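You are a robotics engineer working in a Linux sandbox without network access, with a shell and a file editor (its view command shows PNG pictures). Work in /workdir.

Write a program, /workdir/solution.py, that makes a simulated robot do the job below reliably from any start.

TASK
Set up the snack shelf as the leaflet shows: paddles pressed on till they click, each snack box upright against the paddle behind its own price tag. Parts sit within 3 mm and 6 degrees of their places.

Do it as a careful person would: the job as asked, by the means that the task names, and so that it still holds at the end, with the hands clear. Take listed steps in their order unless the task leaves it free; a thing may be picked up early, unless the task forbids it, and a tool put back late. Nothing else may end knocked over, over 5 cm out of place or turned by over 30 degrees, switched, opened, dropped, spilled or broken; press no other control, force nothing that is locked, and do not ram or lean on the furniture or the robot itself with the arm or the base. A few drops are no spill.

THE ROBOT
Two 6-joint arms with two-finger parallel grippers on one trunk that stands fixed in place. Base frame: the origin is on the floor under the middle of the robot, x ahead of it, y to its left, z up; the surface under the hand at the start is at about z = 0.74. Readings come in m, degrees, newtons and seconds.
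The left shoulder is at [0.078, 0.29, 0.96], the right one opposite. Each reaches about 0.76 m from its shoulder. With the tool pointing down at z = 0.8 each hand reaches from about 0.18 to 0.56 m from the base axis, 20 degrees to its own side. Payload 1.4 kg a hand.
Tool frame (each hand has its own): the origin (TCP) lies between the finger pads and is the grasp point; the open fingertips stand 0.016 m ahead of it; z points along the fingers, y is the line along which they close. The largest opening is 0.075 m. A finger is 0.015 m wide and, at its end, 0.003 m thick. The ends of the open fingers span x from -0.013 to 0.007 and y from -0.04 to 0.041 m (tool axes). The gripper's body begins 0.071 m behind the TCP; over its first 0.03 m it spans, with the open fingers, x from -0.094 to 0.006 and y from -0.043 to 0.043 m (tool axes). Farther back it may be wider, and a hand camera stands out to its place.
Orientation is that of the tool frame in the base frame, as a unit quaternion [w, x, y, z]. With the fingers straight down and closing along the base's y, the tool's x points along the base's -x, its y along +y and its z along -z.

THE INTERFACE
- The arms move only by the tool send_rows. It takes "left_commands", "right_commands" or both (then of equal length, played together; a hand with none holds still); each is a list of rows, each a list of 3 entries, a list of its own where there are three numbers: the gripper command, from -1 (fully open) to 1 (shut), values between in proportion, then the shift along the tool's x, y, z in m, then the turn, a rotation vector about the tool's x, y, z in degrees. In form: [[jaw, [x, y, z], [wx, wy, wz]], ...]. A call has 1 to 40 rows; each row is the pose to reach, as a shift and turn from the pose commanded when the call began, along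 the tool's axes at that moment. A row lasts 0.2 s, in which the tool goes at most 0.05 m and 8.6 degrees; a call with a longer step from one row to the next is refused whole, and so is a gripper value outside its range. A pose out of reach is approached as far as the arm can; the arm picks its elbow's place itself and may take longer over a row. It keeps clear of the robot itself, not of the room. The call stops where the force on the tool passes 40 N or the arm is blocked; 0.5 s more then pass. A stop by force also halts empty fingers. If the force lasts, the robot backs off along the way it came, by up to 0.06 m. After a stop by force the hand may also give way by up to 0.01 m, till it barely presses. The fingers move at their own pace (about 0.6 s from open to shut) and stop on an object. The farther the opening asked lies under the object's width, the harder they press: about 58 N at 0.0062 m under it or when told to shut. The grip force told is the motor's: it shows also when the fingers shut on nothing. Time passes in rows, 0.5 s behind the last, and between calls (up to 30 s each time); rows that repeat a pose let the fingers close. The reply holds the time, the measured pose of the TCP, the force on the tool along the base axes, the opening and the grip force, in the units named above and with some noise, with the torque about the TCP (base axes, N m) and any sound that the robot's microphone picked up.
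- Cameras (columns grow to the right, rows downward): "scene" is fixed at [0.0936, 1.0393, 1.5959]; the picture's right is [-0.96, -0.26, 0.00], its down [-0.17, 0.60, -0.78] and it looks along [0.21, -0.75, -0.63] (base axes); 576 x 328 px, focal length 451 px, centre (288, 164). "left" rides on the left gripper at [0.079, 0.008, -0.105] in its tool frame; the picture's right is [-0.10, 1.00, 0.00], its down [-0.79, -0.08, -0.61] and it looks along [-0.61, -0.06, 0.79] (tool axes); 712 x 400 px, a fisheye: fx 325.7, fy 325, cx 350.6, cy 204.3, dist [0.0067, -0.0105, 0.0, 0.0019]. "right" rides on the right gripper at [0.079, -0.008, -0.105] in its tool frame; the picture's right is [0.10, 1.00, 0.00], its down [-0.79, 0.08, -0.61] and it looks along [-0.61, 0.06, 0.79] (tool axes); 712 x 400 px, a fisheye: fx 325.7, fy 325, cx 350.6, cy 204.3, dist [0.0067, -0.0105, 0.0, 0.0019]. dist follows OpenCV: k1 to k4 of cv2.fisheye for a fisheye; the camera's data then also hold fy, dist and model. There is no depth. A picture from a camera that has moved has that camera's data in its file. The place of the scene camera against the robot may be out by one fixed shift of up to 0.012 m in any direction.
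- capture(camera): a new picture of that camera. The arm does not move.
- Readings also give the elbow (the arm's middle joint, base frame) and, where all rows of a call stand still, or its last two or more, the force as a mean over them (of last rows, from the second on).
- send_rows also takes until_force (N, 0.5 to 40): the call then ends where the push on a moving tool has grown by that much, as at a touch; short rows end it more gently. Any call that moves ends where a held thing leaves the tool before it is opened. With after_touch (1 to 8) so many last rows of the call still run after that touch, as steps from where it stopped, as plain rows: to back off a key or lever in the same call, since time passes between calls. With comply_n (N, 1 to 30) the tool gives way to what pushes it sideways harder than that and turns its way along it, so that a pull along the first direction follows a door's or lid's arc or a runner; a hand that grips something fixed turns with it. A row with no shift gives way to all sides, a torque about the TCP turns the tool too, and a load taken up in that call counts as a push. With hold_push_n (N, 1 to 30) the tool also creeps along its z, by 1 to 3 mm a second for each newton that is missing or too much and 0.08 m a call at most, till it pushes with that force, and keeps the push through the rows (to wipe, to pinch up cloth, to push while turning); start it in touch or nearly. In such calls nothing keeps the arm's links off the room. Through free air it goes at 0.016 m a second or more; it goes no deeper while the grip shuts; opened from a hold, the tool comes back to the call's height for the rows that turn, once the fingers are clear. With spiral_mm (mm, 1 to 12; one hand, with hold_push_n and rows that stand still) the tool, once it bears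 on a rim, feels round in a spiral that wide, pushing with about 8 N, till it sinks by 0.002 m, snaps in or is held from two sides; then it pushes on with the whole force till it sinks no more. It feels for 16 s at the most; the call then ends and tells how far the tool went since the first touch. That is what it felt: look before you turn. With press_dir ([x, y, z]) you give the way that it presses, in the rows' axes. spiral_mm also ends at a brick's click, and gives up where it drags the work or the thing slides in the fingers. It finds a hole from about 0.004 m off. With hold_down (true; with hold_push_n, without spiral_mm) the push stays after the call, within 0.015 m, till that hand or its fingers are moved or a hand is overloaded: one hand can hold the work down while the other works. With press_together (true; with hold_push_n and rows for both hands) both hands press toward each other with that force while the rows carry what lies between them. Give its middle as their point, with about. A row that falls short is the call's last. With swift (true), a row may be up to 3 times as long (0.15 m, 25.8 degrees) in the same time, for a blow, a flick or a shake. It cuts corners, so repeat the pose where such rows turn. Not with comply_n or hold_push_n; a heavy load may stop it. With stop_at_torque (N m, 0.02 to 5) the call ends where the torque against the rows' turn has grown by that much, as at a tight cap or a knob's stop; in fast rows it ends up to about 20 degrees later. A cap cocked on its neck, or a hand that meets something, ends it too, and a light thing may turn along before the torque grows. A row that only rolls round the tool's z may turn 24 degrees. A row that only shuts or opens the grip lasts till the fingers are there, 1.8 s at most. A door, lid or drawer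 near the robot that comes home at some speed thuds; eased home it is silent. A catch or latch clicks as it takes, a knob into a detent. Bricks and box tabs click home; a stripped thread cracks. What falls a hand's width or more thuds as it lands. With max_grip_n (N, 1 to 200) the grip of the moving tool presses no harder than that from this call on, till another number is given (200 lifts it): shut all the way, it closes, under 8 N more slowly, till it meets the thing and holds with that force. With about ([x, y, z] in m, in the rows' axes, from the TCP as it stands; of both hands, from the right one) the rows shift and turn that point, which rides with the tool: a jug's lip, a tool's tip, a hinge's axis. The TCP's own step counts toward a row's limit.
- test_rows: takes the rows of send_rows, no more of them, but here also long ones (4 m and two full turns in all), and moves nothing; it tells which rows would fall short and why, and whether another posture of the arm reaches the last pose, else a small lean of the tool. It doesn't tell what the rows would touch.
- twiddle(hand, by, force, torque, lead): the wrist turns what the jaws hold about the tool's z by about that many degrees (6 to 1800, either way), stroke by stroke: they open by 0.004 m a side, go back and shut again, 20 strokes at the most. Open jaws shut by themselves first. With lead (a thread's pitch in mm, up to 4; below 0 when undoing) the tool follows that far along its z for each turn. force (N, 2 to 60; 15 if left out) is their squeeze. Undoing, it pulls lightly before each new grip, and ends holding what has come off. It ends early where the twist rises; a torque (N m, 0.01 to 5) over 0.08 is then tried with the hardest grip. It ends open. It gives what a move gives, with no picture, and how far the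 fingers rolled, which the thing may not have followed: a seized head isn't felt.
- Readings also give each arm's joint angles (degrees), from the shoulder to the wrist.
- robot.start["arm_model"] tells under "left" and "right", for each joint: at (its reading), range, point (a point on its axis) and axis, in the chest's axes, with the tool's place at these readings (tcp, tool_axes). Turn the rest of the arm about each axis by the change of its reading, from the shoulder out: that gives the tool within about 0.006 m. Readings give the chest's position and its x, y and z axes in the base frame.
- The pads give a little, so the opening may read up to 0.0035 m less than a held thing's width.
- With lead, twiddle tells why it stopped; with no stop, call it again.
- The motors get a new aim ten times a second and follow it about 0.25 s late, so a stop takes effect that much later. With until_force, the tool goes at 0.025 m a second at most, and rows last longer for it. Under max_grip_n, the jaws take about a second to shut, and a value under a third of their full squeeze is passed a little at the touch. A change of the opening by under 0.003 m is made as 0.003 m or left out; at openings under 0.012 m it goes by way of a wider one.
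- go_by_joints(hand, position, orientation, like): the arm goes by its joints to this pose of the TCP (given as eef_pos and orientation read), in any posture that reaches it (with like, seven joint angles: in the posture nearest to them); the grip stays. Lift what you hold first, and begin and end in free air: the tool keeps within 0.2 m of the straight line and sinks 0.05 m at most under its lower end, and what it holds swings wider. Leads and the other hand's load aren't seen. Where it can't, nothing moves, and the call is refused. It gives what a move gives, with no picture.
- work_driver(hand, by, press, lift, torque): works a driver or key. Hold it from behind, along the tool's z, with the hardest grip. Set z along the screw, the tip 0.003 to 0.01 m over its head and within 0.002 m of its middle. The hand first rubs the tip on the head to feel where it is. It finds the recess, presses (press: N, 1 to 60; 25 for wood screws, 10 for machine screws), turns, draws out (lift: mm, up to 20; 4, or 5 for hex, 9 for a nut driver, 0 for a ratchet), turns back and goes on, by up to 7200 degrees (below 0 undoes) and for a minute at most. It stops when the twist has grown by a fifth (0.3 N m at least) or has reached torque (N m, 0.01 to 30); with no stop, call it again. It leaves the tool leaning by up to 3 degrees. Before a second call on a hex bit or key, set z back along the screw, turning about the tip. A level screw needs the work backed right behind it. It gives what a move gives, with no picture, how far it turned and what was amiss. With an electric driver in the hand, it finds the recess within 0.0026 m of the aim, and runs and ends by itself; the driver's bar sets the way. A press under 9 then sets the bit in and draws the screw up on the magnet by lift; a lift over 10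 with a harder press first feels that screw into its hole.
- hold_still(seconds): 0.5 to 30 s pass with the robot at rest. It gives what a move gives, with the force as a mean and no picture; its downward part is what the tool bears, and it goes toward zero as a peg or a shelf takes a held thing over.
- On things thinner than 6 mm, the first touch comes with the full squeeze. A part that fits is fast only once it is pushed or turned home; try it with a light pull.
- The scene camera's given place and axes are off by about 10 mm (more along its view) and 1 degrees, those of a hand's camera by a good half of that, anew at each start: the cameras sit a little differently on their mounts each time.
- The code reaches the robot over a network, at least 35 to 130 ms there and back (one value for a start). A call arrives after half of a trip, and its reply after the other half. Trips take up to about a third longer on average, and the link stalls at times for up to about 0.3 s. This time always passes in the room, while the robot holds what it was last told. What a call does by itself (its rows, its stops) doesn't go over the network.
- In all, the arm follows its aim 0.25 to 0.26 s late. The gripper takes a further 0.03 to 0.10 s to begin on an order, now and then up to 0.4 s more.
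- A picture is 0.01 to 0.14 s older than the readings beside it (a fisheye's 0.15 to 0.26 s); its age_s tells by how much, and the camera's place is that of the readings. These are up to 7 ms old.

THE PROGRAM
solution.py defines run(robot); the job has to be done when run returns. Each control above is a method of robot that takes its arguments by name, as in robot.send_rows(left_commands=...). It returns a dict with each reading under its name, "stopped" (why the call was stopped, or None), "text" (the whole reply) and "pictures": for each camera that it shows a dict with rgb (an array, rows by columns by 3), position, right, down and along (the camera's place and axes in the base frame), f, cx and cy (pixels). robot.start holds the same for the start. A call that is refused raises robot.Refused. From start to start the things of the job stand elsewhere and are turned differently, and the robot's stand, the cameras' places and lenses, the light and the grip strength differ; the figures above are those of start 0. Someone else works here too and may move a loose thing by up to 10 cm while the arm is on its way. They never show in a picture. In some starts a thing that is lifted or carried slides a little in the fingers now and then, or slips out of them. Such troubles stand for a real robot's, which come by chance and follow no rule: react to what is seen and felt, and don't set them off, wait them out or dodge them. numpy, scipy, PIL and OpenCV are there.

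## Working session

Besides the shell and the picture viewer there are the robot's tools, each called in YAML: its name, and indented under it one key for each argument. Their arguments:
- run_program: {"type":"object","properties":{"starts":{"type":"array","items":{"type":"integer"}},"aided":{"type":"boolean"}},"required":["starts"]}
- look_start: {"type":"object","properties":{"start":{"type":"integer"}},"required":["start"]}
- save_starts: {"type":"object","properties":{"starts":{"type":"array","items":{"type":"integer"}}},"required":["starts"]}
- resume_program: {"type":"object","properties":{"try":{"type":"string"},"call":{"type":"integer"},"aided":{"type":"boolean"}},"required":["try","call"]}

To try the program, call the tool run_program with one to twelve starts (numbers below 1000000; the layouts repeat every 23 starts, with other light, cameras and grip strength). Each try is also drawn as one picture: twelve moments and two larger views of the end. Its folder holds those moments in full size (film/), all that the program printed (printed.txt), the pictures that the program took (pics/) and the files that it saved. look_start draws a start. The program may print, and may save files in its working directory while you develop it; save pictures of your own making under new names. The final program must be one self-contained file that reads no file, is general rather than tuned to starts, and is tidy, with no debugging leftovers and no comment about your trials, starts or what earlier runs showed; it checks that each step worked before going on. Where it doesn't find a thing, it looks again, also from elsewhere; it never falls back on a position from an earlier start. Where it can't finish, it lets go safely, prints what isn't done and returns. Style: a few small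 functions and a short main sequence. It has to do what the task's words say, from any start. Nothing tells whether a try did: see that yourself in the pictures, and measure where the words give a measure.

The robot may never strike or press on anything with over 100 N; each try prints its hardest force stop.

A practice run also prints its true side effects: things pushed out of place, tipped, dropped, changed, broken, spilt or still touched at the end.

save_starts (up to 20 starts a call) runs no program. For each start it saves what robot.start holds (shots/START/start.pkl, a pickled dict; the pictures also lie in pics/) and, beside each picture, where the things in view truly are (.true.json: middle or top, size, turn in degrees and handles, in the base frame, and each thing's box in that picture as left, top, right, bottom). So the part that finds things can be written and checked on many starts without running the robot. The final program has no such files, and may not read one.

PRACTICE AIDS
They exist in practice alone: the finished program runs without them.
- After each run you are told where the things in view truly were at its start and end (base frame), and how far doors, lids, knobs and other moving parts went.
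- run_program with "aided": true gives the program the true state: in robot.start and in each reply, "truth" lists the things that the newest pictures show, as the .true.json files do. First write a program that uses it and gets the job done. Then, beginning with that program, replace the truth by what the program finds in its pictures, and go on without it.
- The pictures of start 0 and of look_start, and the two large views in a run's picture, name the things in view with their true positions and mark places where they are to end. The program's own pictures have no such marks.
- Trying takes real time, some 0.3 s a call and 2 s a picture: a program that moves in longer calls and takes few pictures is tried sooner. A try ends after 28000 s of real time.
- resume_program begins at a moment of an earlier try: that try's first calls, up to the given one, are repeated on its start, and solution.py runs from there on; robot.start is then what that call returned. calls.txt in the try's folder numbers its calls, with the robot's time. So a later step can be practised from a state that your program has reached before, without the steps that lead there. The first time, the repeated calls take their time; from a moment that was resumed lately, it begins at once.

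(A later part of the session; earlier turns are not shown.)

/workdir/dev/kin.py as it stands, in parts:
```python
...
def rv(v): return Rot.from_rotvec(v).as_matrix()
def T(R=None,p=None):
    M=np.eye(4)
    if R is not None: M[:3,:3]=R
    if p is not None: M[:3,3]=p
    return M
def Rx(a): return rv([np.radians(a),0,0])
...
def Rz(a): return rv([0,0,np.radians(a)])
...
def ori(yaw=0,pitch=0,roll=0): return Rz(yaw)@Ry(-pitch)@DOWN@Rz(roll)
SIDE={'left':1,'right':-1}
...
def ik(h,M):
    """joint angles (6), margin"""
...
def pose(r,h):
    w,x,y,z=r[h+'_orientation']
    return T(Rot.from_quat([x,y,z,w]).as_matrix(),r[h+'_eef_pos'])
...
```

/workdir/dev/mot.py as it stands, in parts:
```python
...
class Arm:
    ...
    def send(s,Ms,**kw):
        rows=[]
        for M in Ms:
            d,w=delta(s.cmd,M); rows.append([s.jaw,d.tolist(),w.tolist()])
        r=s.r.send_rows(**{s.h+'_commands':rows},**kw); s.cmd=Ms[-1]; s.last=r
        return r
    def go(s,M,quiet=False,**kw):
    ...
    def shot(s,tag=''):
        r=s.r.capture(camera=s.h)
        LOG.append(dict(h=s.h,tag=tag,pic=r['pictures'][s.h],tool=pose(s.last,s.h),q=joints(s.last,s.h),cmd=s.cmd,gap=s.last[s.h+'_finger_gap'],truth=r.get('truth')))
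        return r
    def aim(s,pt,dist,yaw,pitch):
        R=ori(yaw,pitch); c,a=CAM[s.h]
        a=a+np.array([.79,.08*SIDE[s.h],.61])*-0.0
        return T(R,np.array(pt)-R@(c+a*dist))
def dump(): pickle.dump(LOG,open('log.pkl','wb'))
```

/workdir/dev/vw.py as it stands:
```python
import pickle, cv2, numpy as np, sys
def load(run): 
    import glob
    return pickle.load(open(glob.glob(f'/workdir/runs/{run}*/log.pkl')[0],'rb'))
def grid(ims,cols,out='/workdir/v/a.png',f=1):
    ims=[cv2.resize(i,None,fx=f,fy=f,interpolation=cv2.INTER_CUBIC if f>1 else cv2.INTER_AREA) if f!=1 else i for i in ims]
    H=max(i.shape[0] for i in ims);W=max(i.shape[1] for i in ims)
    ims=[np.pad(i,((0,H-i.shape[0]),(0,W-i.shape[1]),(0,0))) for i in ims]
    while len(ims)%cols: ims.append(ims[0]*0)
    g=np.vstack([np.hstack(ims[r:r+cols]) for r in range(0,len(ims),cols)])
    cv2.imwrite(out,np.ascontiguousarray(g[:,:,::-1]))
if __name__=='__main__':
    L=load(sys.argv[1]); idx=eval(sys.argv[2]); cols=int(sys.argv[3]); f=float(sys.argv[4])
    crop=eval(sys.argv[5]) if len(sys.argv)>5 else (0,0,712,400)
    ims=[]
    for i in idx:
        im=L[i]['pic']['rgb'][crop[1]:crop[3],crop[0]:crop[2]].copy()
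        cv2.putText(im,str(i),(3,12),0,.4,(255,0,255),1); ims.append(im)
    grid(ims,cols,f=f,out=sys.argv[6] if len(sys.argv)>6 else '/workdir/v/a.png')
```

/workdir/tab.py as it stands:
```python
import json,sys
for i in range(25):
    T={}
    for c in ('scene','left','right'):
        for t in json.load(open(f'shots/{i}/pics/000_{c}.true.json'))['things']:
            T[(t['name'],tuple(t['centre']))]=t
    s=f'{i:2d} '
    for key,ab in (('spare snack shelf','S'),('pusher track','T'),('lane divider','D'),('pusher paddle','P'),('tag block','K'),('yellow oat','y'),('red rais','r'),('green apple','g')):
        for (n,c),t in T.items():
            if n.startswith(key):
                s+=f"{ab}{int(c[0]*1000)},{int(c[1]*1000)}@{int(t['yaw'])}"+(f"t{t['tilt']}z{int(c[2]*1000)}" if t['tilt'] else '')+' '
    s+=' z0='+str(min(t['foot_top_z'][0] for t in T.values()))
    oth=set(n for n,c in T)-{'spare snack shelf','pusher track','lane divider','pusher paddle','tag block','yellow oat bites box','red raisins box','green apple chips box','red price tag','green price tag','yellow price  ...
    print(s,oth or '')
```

View /workdir/v/a.png

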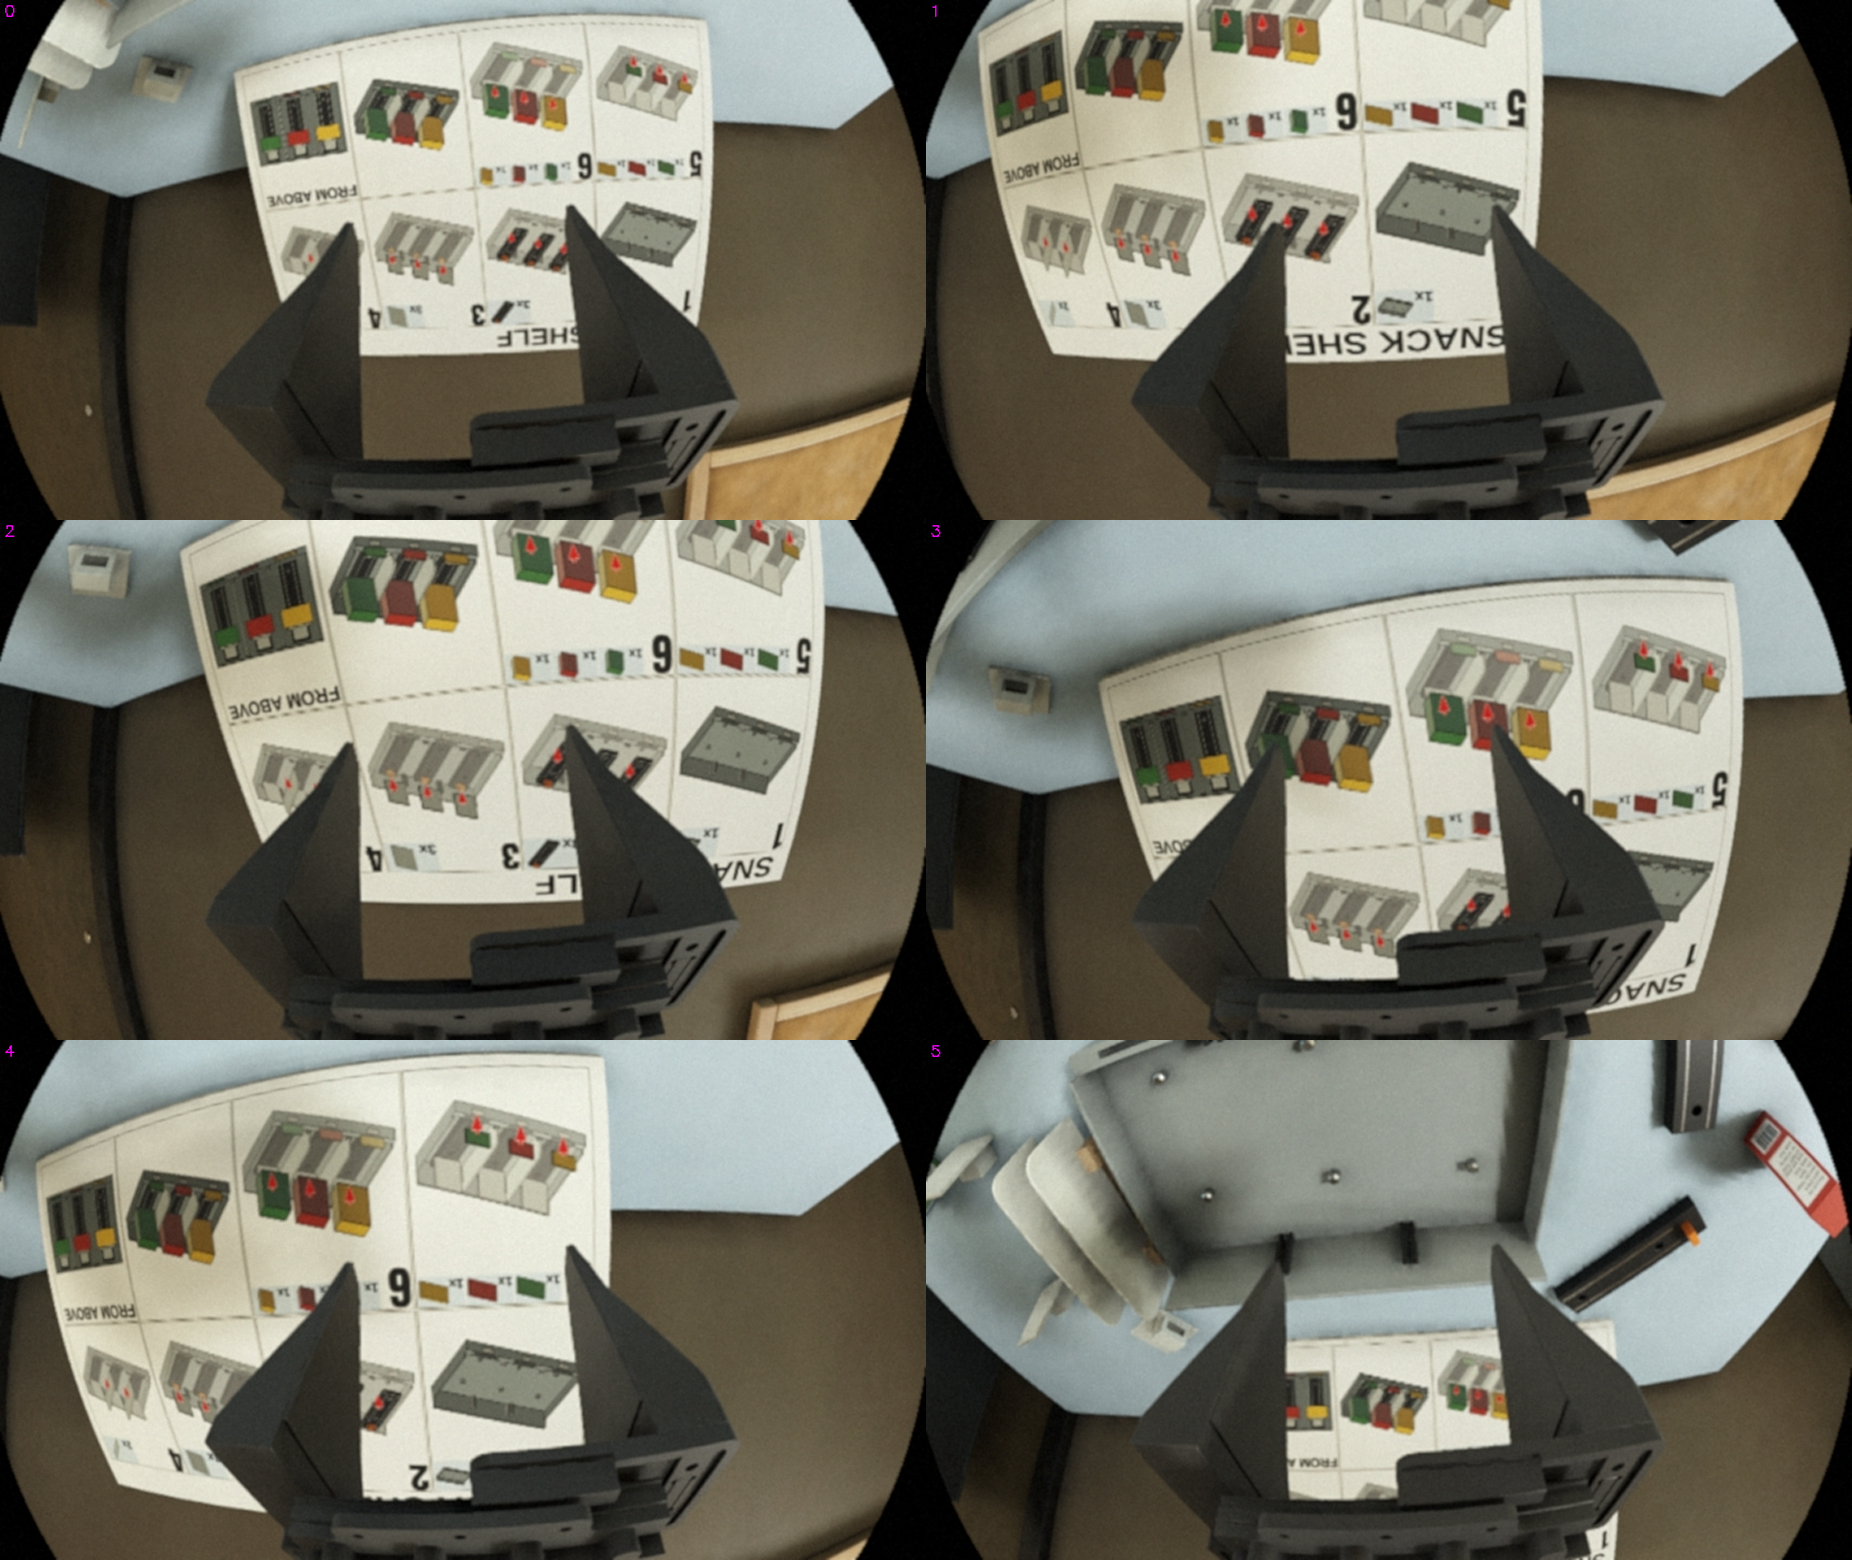

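```bash
cd /workdir; python3 - <<'E'
import sys; sys.path.insert(0,'dev')
from vw import *
L=load('005')
def c(i,x0,y0,x1,y1,f): return cv2.resize(L[i]['pic']['rgb'][y0:y1,x0:x1][::-1,::-1].copy(),None,fx=f,fy=f,interpolation=cv2.INTER_LANCZOS4)
grid([c(1,340,110,470,215,4),c(1,220,115,350,220,4),c(2,270,140,400,245,4),c(4,40,215,170,320,4),c(4,315,35,460,140,3.6),c(2,140,5,375,125,2.2)],3)
E
python3 dev/vw.py 005 "(6,8,9,10,11,12)" 2 1.2 "(0,0,712,330)" v/b.png
```

```text
(no output)
```

View /workdir/v/a.png

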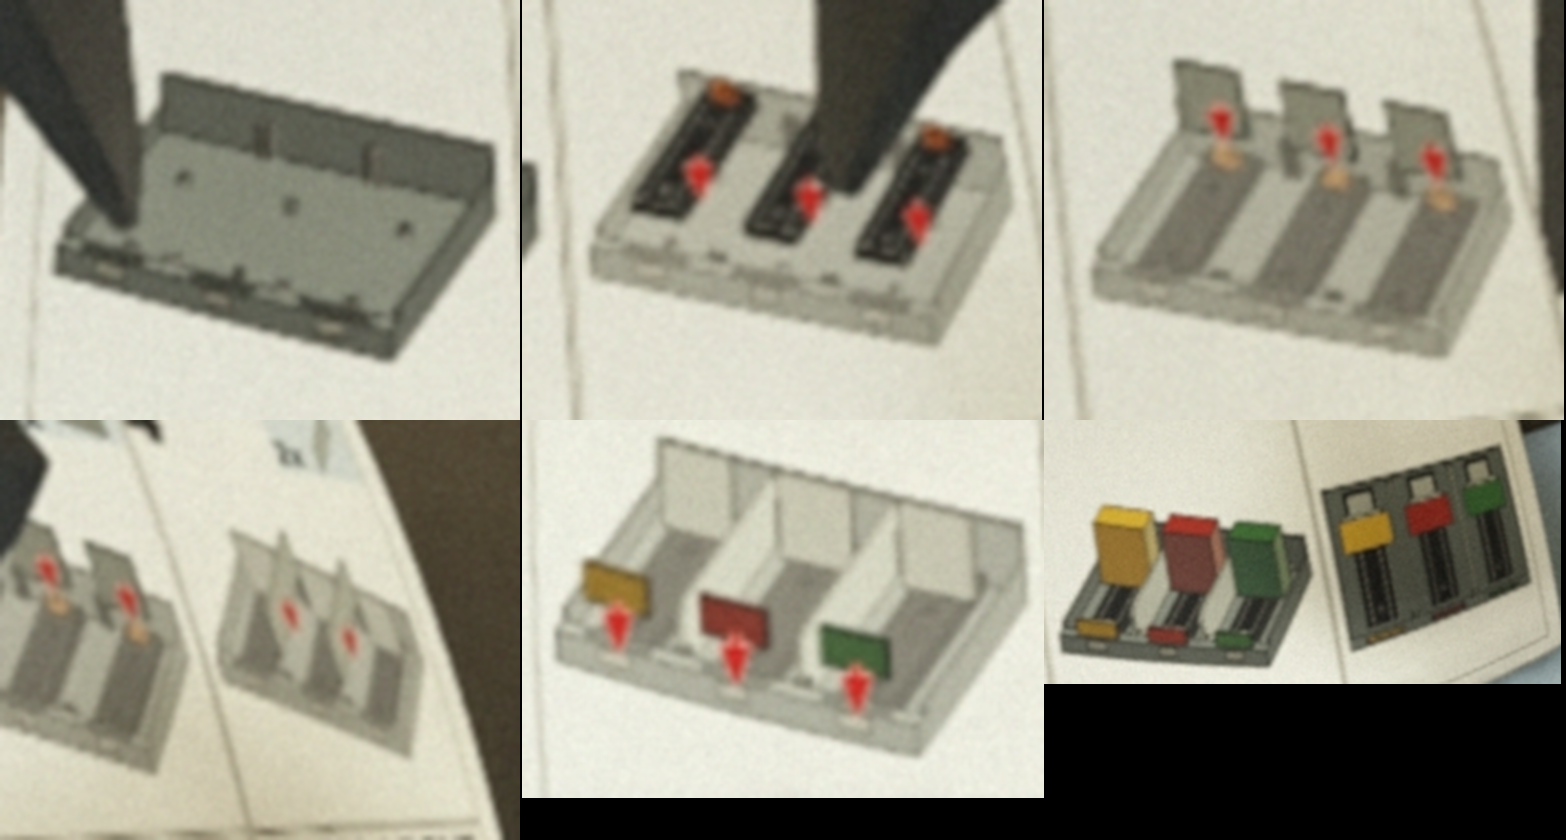

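View /workdir/v/b.png

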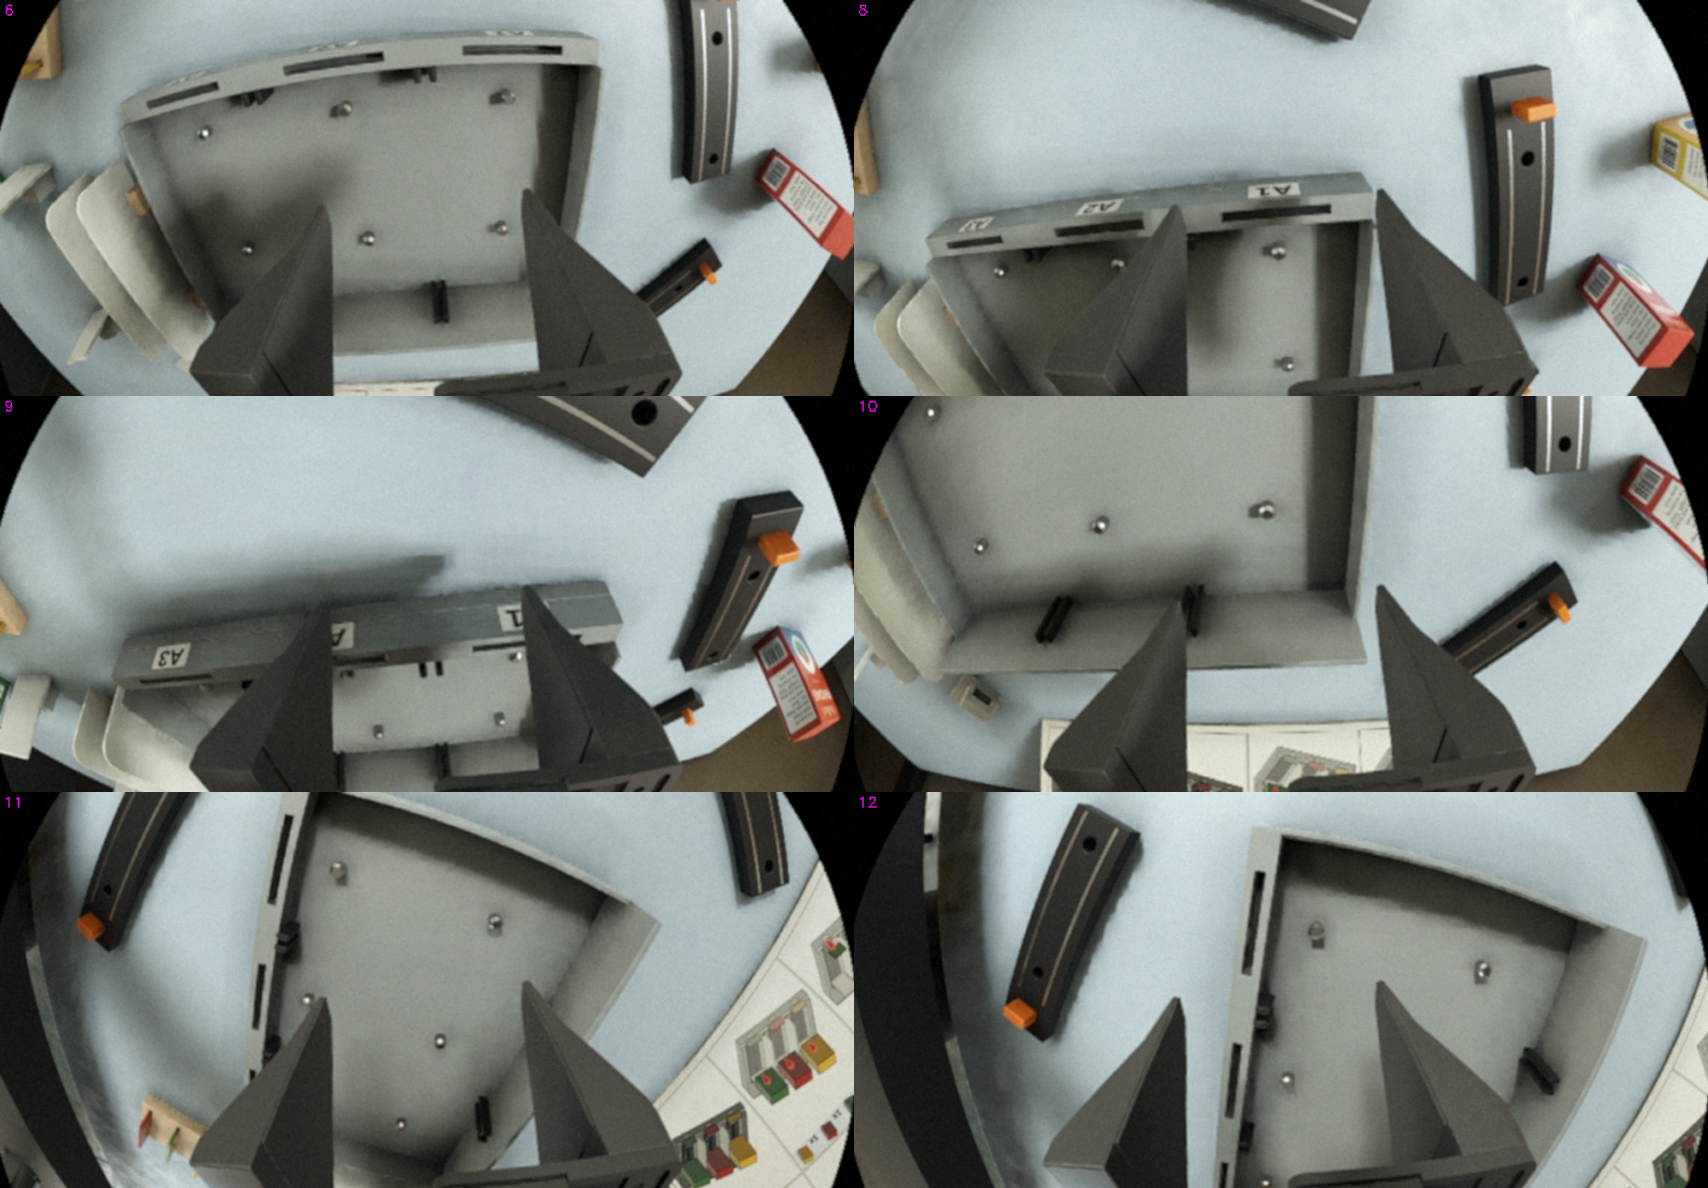

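```bash
cd /workdir; python3 dev/vw.py 005 "(18,19,21,22,23,25,26,27)" 2 1.2 "(0,0,712,330)" v/b.png
```

```text
(no output)
```

View /workdir/v/b.png

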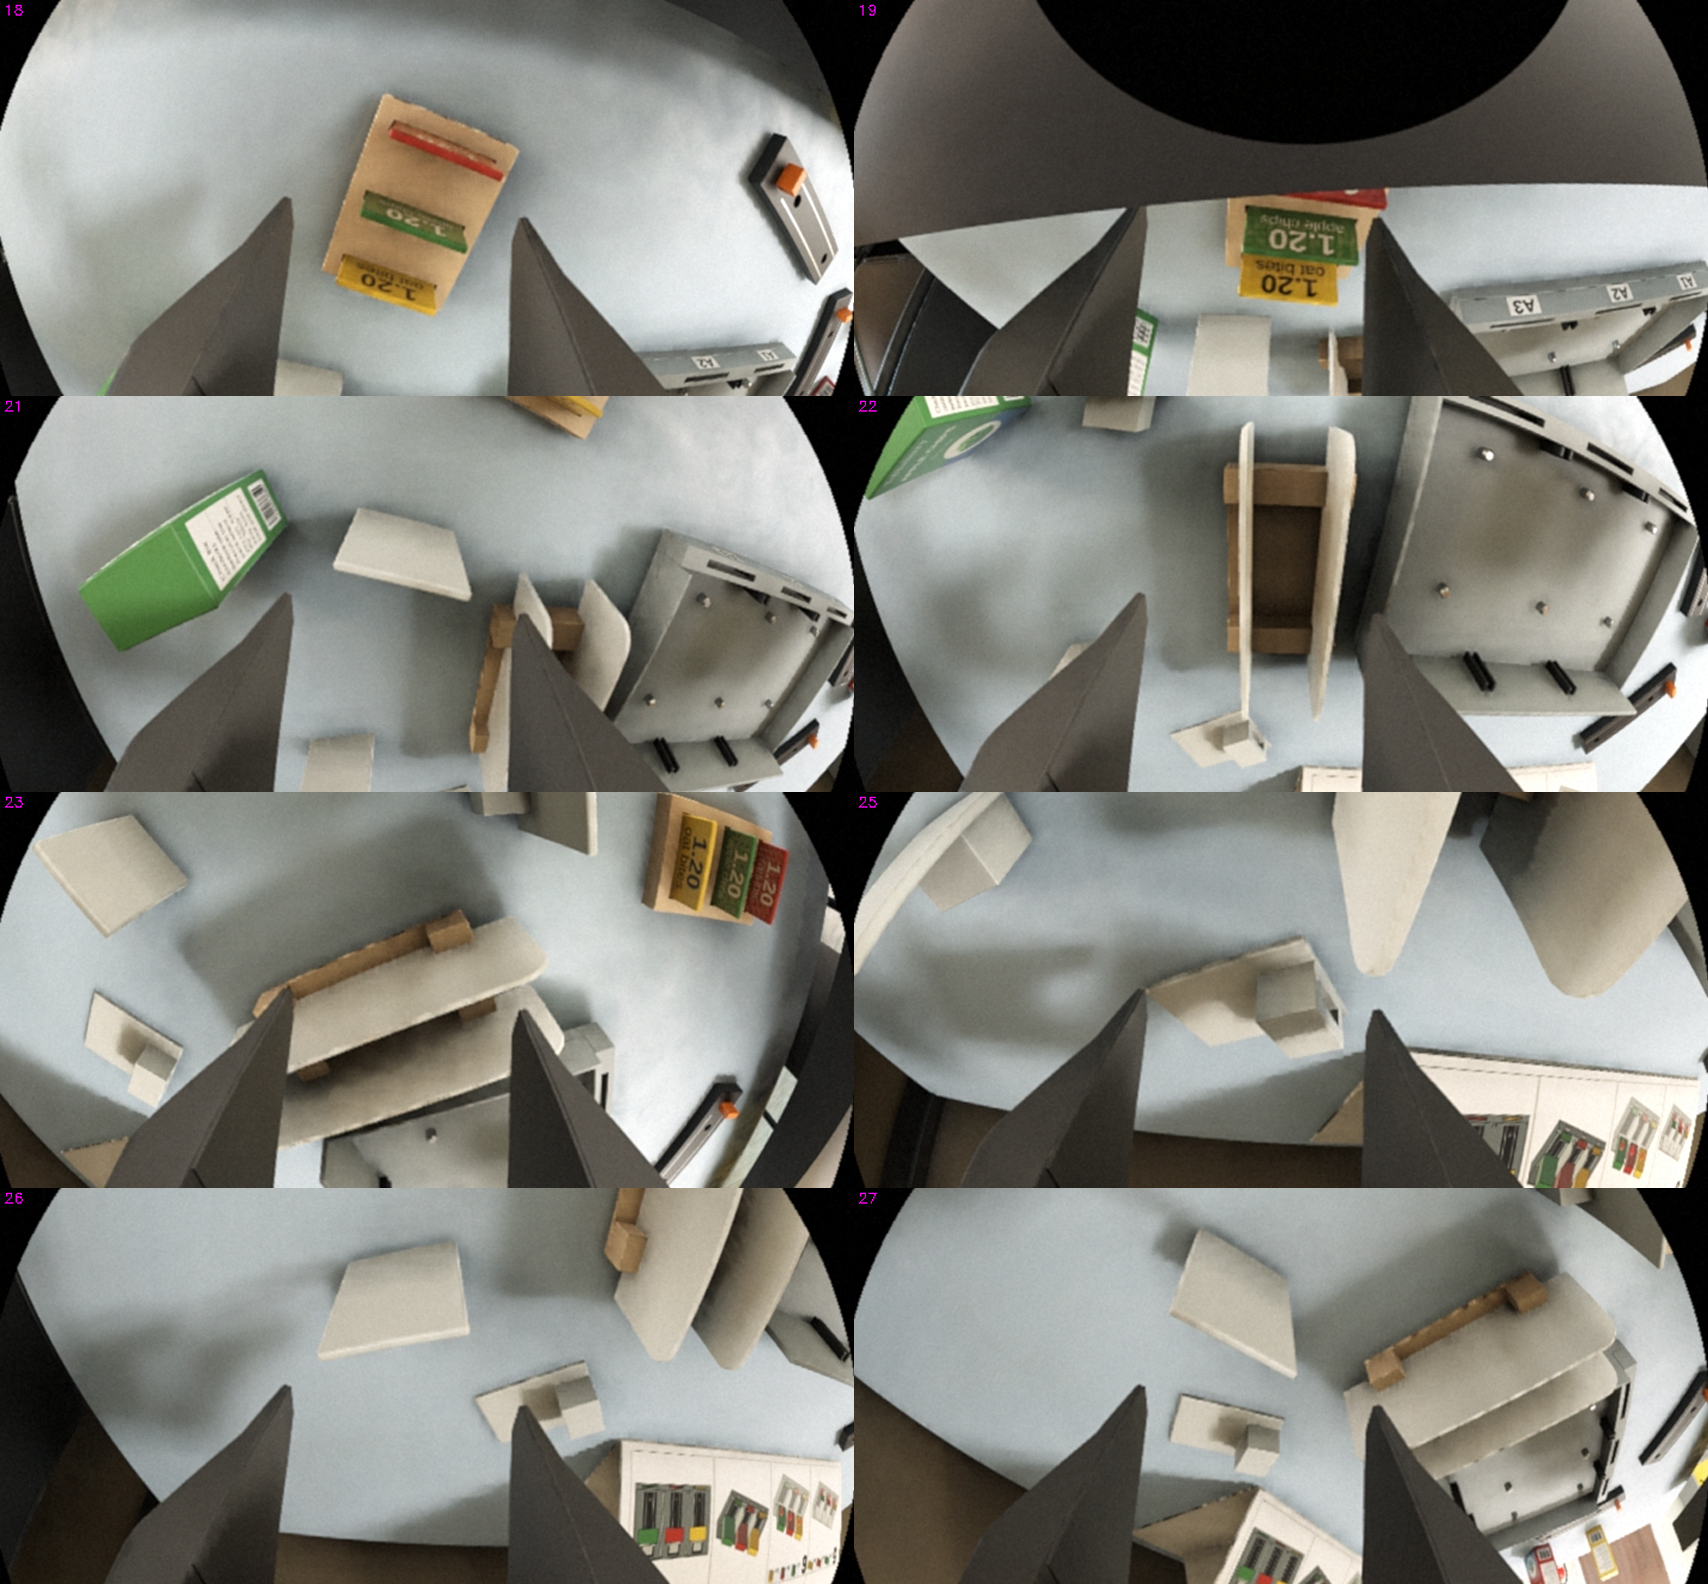

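```bash
cd /workdir; python3 - <<'E'
import sys; sys.path.insert(0,'dev')
from vw import *
L=load('005')
def c(i,x,y,w=40,g=.7): 
    im=L[i]['pic']['rgb'][y-w:y+w,x-w:x+w]; im=(255*(im/255.)**g).astype(np.uint8)
    return cv2.resize(im,(360,360),interpolation=cv2.INTER_LANCZOS4)
grid([c(10,165,185),c(10,345,100),c(9,360,225),c(11,240,120),c(12,345,185),c(12,385,118),c(12,570,230),c(6,345,62),c(9,650,125),c(25,370,170,55,1.2),c(3,72,130,35,1.3),c(22,520,230)],4)
E
python3 dev/vw.py 005 "(14,15)" 2 1.2 "(0,0,712,330)" v/b.png
```

```text
(no output)
```

View /workdir/v/a.png

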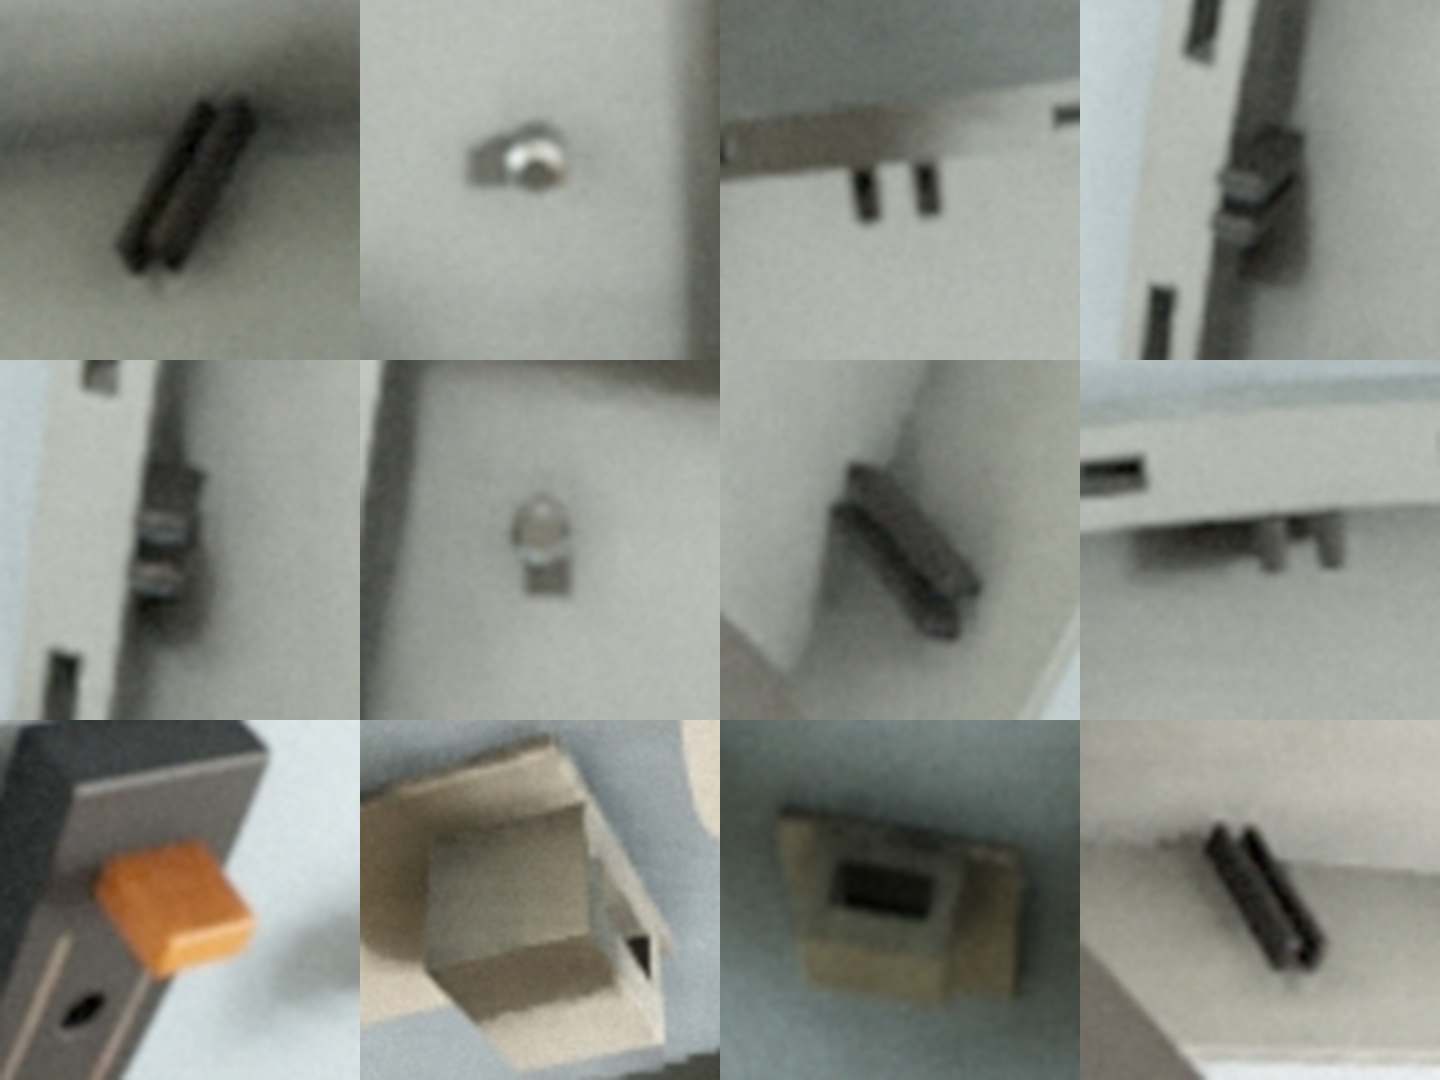

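View /workdir/v/b.png

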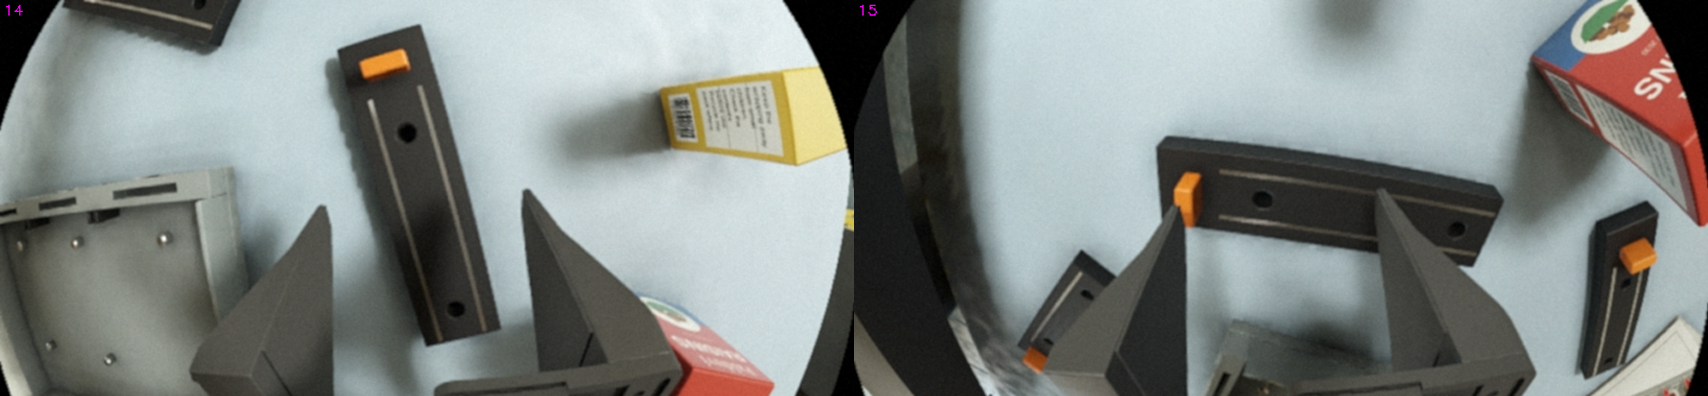

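```bash
cd /workdir
cat > dev/cam.py <<'E'
import numpy as np
from kin import *
inv=np.linalg.inv
F=np.array([325.7,325.]);C=np.array([350.6,204.3]);K=np.array([.0067,-.0105,0,.0019])
def campose(p):
    R=np.c_[p['right'],p['down'],p['along']]; u,_,v=np.linalg.svd(R)
    return T(u@v,p['position'])
def proj(X,F=F,C=C,K=K):
    r=np.hypot(X[...,0],X[...,1])+1e-12; t=np.arctan2(r,X[...,2]); t2=t*t
    d=t*(1+t2*(K[0]+t2*(K[1]+t2*(K[2]+t2*K[3]))))
    return X[...,:2]*(d/r)[...,None]*F+C
def ray(uv):
    m=(np.asarray(uv,float)-C)/F; d=np.linalg.norm(m,axis=-1)+1e-12; t=d.copy()
    for _ in range(5):
        t2=t*t; t=d/(1+t2*(K[0]+t2*(K[1]+t2*(K[2]+t2*K[3]))))
    return np.concatenate([m*(np.sin(t)/d)[...,None],np.cos(t)[...,None]],-1)
def app(M,X): return X@M[:3,:3].T+M[:3,3]
def ex(v): return T(rv(v[3:6]),v[:3])
def lg(M): return np.r_[M[:3,3],Rot.from_matrix(M[:3,:3]).as_rotvec()]
E
cat > dev/ba0.py <<'E'
from cam import *; from vw import *
from scipy.optimize import least_squares
np.set_printoptions(precision=1,suppress=True,linewidth=150)
L=load('005')
off={6:(0,0),8:(854,0),9:(0,396),10:(854,396),11:(0,792),12:(854,792)}
obs={6:dict(F3=(205,132),F2=(344,109),F1=(507,96),B3=(247,248),B2=(367,239),B1=(501,229),s1a=(463,46),s1b=(562,46),s1c=(562,54),s1d=(463,55),s2a=(284,64),s2b=(383,52),rfm=(597,38),rbm=(601,67),rfp=(122,105)),
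8:dict(s1a=(1222,212),s1b=(1330,205),s1c=(1330,213),s1d=(1223,221),rfm=(1372,192),bfm=(1361,172),rbm=(1373,219),rfp=(927,237),F1=(1276,251),B1=(1287,364),F2=(1118,264),F3=(1000,271)),
10:dict(B1=(1266,510),B2=(1100,524),B3=(981,546),F3=(931,412),wm=(1365,660),wp=(938,672),sm=(1354,613),fl=(1345,588),g1t=(1192,633),g1b=(1196,587),g2t=(1048,640),g2b=(1061,598)),
11:dict(F1=(338,871),B1=(495,923),B2=(440,1041),B3=(401,1123),F2=(307,999),wm=(661,925),sm=(631,903),f1t=(286,942)),
12:dict(F1=(1316,933),B1=(1483,970),F2=(1287,1079),wm=(1646,940),sm=(1603,925),rfm=(1253,827),rbm=(1283,829),f1t=(1263,1018),g1t=(1552,1085),g1b=(1526,1055))}
d0=dict(P=88,yf=-55,yb=45,zp=12,sw=27,s0=-89,s1=-83,zr=30,yr=-78,zs=35,zf=5,gy=86,gz=45,fy=-74,fz=30,wy=92)
def pts(d):
    P=d['P']; o={}
    for i in (1,2,3): o[f'F{i}']=((i-2)*P,d['yf'],d['zp']); o[f'B{i}']=((i-2)*P,d['yb'],d['zp'])
    for i in (1,2):
        x=(i-2)*P
        o[f's{i}a']=(x+d['sw'],d['s0'],d['zr']);o[f's{i}b']=(x-d['sw'],d['s0'],d['zr']);o[f's{i}c']=(x-d['sw'],d['s1'],d['zr']);o[f's{i}d']=(x+d['sw'],d['s1'],d['zr'])
        o[f'g{i}t']=((i-1.5)*P,d['gy'],d['gz']);o[f'g{i}b']=((i-1.5)*P,d['gy'],d['zf'])
    o.update(rfm=(-137,-94,d['zr']),rfp=(137,-94,d['zr']),rbm=(-137,d['yr'],d['zr']),bfm=(-137,-94,0),wm=(-137,d['wy'],70),wp=(137,d['wy'],70),sm=(-135,91,d['zs']),fl=(-134,91,d['zf']),f1t=(-P/2,d['fy'],d['fz']))
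    return o
S=T(Rz(-90),[.463,.004,.74]); ks=list(obs)
def res(x):
    d=dict(zip(d0,x)); o=pts(d); r=[]
    for j,k in enumerate(ks):
        v=x[len(d0)+6*j:][:6]*1e-3; M=inv(campose(L[k]['pic'])@ex(v))@S
        for n,uv in obs[k].items(): r+=list(proj(app(M,np.array(o[n])*1e-3))-(np.array(uv)-off[k])/1.2)
        r+=list(v*20)
    return np.array(r)
s=least_squares(res,np.r_[list(d0.values()),np.zeros(6*len(ks))],loss='soft_l1')
print({k:round(v,1) for k,v in zip(d0,s.x.tolist())}, np.std(s.fun))
for j,k in enumerate(ks):
    v=s.x[len(d0)+6*j:][:6]*1e-3; Cn=campose(L[k]['pic']); Ct=Cn@ex(v); To=L[k]['tool']; Tt=Ct@inv(Cn)@To
    print(k,L[k]['q'],'dTCP',(Tt-To)[:3,3]*1e3,'rot(base)',np.degrees(lg(Tt@inv(To))[3:]),'dq',ik('left',Tt)[0]-ik('left',To)[0])
print(inv(L[6]['tool'])@campose(L[6]['pic'])*1000, inv(L[20]['tool'])@campose(L[20]['pic'])*1000)
E
cd dev; python3 ba0.py
```

```text
{'P': 89.5, 'yf': -58.0, 'yb': 33.9, 'zp': 17.0, 'sw': 25.5, 's0': -89.2, 's1': -84.5, 'zr': 26.6, 'yr': -79.6, 'zs': 35.1, 'zf': 12.0, 'gy': 86.7, 'gz': 49.4, 'fy': -75.6, 'fz': 31.8, 'wy': 91.4} 0.9652209471515949
6 [35.2 47.7 63.7 64.2 93.7 34.2] dTCP [ 1.8 11.3 -1.4] rot(base) [0.7 3.5 2.2] dq [-1.9  2.5 -3.8  4.6 -1.4  0.4]
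8 [32.6 39.2 90.4 52.1 90.4 31.8] dTCP [-0.5  9.8  4.7] rot(base) [1.4 4.2 2.8] dq [-1.8  2.2 -4.   6.  -1.1  0.9]
10 [25.5 55.7 52.6 61.5 95.2 26.1] dTCP [-3.  10.4  0. ] rot(base) [0.6 3.1 2.9] dq [-1.3  2.1 -4.   5.  -0.5  1.7]
11 [ 33.8  59.3  43.5  76.2  90.6 -34.8] dTCP [ 1.3 15.4  0.9] rot(base) [-0.2  5.   3.3] dq [ -2.7   6.1 -11.6   9.6  -2.8   0.6]
12 [ 41.6  55.1  60.3  74.   95.1 -37.4] dTCP [ 2.  12.6  2.8] rot(base) [-0.   4.   2.8] dq [-2.6  2.2 -4.2  5.  -2.6 -0.3]
[[ -97.8 -788.9 -606.7   78.8]
 [ 995.2  -74.9  -63.1    8.6]
 [   4.3 -610.   792.4 -105. ]
 [   0.     0.     0.  1000. ]] [[ 102.3 -786.1 -609.5   80.3]
 [ 994.8   79.5   64.4   -7.8]
 [  -2.2 -612.9  790.2 -104.2]
 [   0.     0.     0.  1000. ]]
```

```bash
cd /workdir; cat > solution.py <<'E'
import sys; sys.path.insert(0,'/workdir/dev')
from mot import *
def run(robot):
    rng=np.random.default_rng(1)
    A={h:Arm(robot,h) for h in SIDE}
    sh=[t for t in robot.start['truth'] if 'shelf' in t['name']][0]['centre']
    for h,a in A.items(): a.go(T(ori(0,0),[.3,.4*SIDE[h],.95]),quiet=True)
    for h,a in A.items():
        s=SIDE[h]
        for j in (-1,-.5,0,.5,1,-1):
            a.jaw=j; a.send([a.cmd]*5); a.shot('fing')
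        a.go(T(ori(0,10),[.4,.1*s,.93]),quiet=True)
        n=0
        while n<26:
            M=a.aim([sh[0]+rng.uniform(-.06,.08),sh[1]+rng.uniform(-.1,.1),.75],rng.uniform(.22,.34),rng.uniform(-90,90),rng.uniform(-25,35))
            M=M@T(Rx(rng.uniform(-25,25)))
            if ik(h,M)[1]<1 or M[2,3]<.86 or M[0,3]>.58 or M[0,3]<.3 or M[1,3]*s<-.1: continue
            a.go(M,quiet=True); a.send([a.cmd]); a.shot('shelf'); n+=1
        a.go(T(ori(0,0),[.3,.4*s,.95]),quiet=True)
    dump()
E
```

```text
(no output)
```

run_program:
  starts: [0,16]
  aided: true

```text
start 0: the program ran to its end; ended at 222 s after 186 calls; force stops 0; side effects: none; picture: runs/006_start0/film.png
truly, at the start (base frame, m): spare snack shelf middle [0.463, 0.004, 0.775], turned -90.0 degrees; lane divider middle [0.496, -0.168, 0.775], turned -85.0 degrees; lane divider middle [0.5, -0.212, 0.775], turned -85.0 degrees; pusher track middle [0.387, 0.244, 0.755], turned 104.0 degrees; yellow price tag middle [0.313, -0.238, 0.761], turned -106.0 degrees; yellow oat bites box middle [0.336, 0.411, 0.787], turned -74.0 degrees; pusher track middle [0.246, 0.07, 0.755], turned 154.0 degrees; red price tag middle [0.244, -0.218, 0.761], turned -106.0 degrees; red raisins box middle [0.465, 0.372, 0.787], turned -108.0 degrees; pusher track middle [0.606, 0.259, 0.755], turned 48.0 degrees; green price tag middle [0.279, -0.228, 0.761], turned -106.0 degrees; green apple chips box middle [0.404, -0.392, 0.787], turned -63.0 degrees; pusher paddle middle [0.675, -0.221, 0.753], turned 33.0 degrees; pusher paddle middle [0.589, -0.316, 0.777], turned -72.0 degrees; pusher paddle middle [0.409, -0.291, 0.777], turned -98.0 degrees; tag block middle [0.279,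 -0.228, 0.747], turned -106.0 degrees
truly, at the end (base frame, m): spare snack shelf middle [0.463, 0.004, 0.775], turned -90.0 degrees; lane divider middle [0.496, -0.168, 0.775], turned -85.0 degrees; lane divider middle [0.5, -0.212, 0.775], turned -85.0 degrees; pusher track middle [0.387, 0.244, 0.755], turned 104.0 degrees; yellow price tag middle [0.313, -0.238, 0.761], turned -106.0 degrees; yellow oat bites box middle [0.336, 0.411, 0.787], turned -74.0 degrees; pusher track middle [0.246, 0.07, 0.755], turned 154.0 degrees; red price tag middle [0.244, -0.218, 0.761], turned -106.0 degrees; red raisins box middle [0.465, 0.372, 0.787], turned -108.0 degrees; pusher track middle [0.606, 0.259, 0.755], turned 48.0 degrees; green price tag middle [0.279, -0.228, 0.761], turned -106.0 degrees; green apple chips box middle [0.404, -0.392, 0.787], turned -63.0 degrees; pusher paddle middle [0.675, -0.221, 0.753], turned 33.0 degrees; pusher paddle middle [0.589, -0.316, 0.777], turned -72.0 degrees; pusher paddle middle [0.409, -0.291, 0.777], turned -98.0 degrees; tag block middle [0.279, -0.228, 0.747], turned -106.0 degrees

start 16: the program ran to its end; ended at 209 s after 186 calls; force stops 0; side effects: none; picture: runs/006_start16/film.png
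truly, at the start (base frame, m): spare snack shelf middle [0.55, 0.013, 0.775], turned -74.0 degrees; lane divider middle [0.408, -0.19, 0.775], turned -98.0 degrees; lane divider middle [0.402, -0.234, 0.775], turned -98.0 degrees; pusher track middle [0.305, 0.147, 0.755], turned -15.0 degrees; yellow price tag middle [0.485, -0.327, 0.761], turned -93.0 degrees; yellow oat bites box middle [0.353, 0.336, 0.787], turned -96.0 degrees; pusher track middle [0.471, 0.246, 0.755], turned -76.0 degrees; red price tag middle [0.413, -0.323, 0.761], turned -93.0 degrees; red raisins box middle [0.608, 0.384, 0.787], turned -91.0 degrees; pusher track middle [0.476, 0.352, 0.755], turned -94.0 degrees; green price tag middle [0.449, -0.325, 0.761], turned -93.0 degrees; green apple chips box middle [0.447, -0.465, 0.787], turned 56.0 degrees; pusher paddle middle [0.623, -0.348, 0.777], turned -124.0 degrees; pusher paddle middle [0.553, -0.273, 0.777], turned -111.0 degrees; pusher paddle middle [0.573, -0.434, 0.777], turned -118.0 degrees; tag block middle [0.449, -0.325, 0.747], turned -93.0 degrees
truly, at the end (base frame, m): spare snack shelf middle [0.55, 0.013, 0.775], turned -74.0 degrees; lane divider middle [0.408, -0.19, 0.775], turned -98.0 degrees; lane divider middle [0.402, -0.234, 0.775], turned -98.0 degrees; pusher track middle [0.305, 0.147, 0.755], turned -15.0 degrees; yellow price tag middle [0.485, -0.327, 0.761], turned -93.0 degrees; yellow oat bites box middle [0.353, 0.336, 0.787], turned -96.0 degrees; pusher track middle [0.471, 0.246, 0.755], turned -76.0 degrees; red price tag middle [0.413, -0.323, 0.761], turned -93.0 degrees; red raisins box middle [0.608, 0.384, 0.787], turned -91.0 degrees; pusher track middle [0.476, 0.352, 0.755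], turned -94.0 degrees; green price tag middle [0.449, -0.325, 0.761], turned -93.0 degrees; green apple chips box middle [0.447, -0.465, 0.787], turned 56.0 degrees; pusher paddle middle [0.623, -0.348, 0.777], turned -124.0 degrees; pusher paddle middle [0.553, -0.273, 0.777], turned -111.0 degrees; pusher paddle middle [0.573, -0.434, 0.777], turned -118.0 degrees; tag block middle [0.449, -0.325, 0.747], turned -93.0 degrees
```

```bash
cd /workdir; python3 - <<'E'
import sys; sys.path.insert(0,'dev')
from vw import *
L=load('006_start0');M=load('006_start16')
def g(l): 
    im=l['pic']['rgb'][130:,120:600]; return (255*(im/255.)**.7).astype(np.uint8)
print([l['gap'] for l in L[:6]])
grid([g(L[0]),g(L[2]),g(L[4]),g(M[32]),g(M[34]),g(M[36])],3,f=1.25)
E
```

```text
[0.0749, 0.0559, 0.0379, 0.019, 0.0, 0.0749]
```

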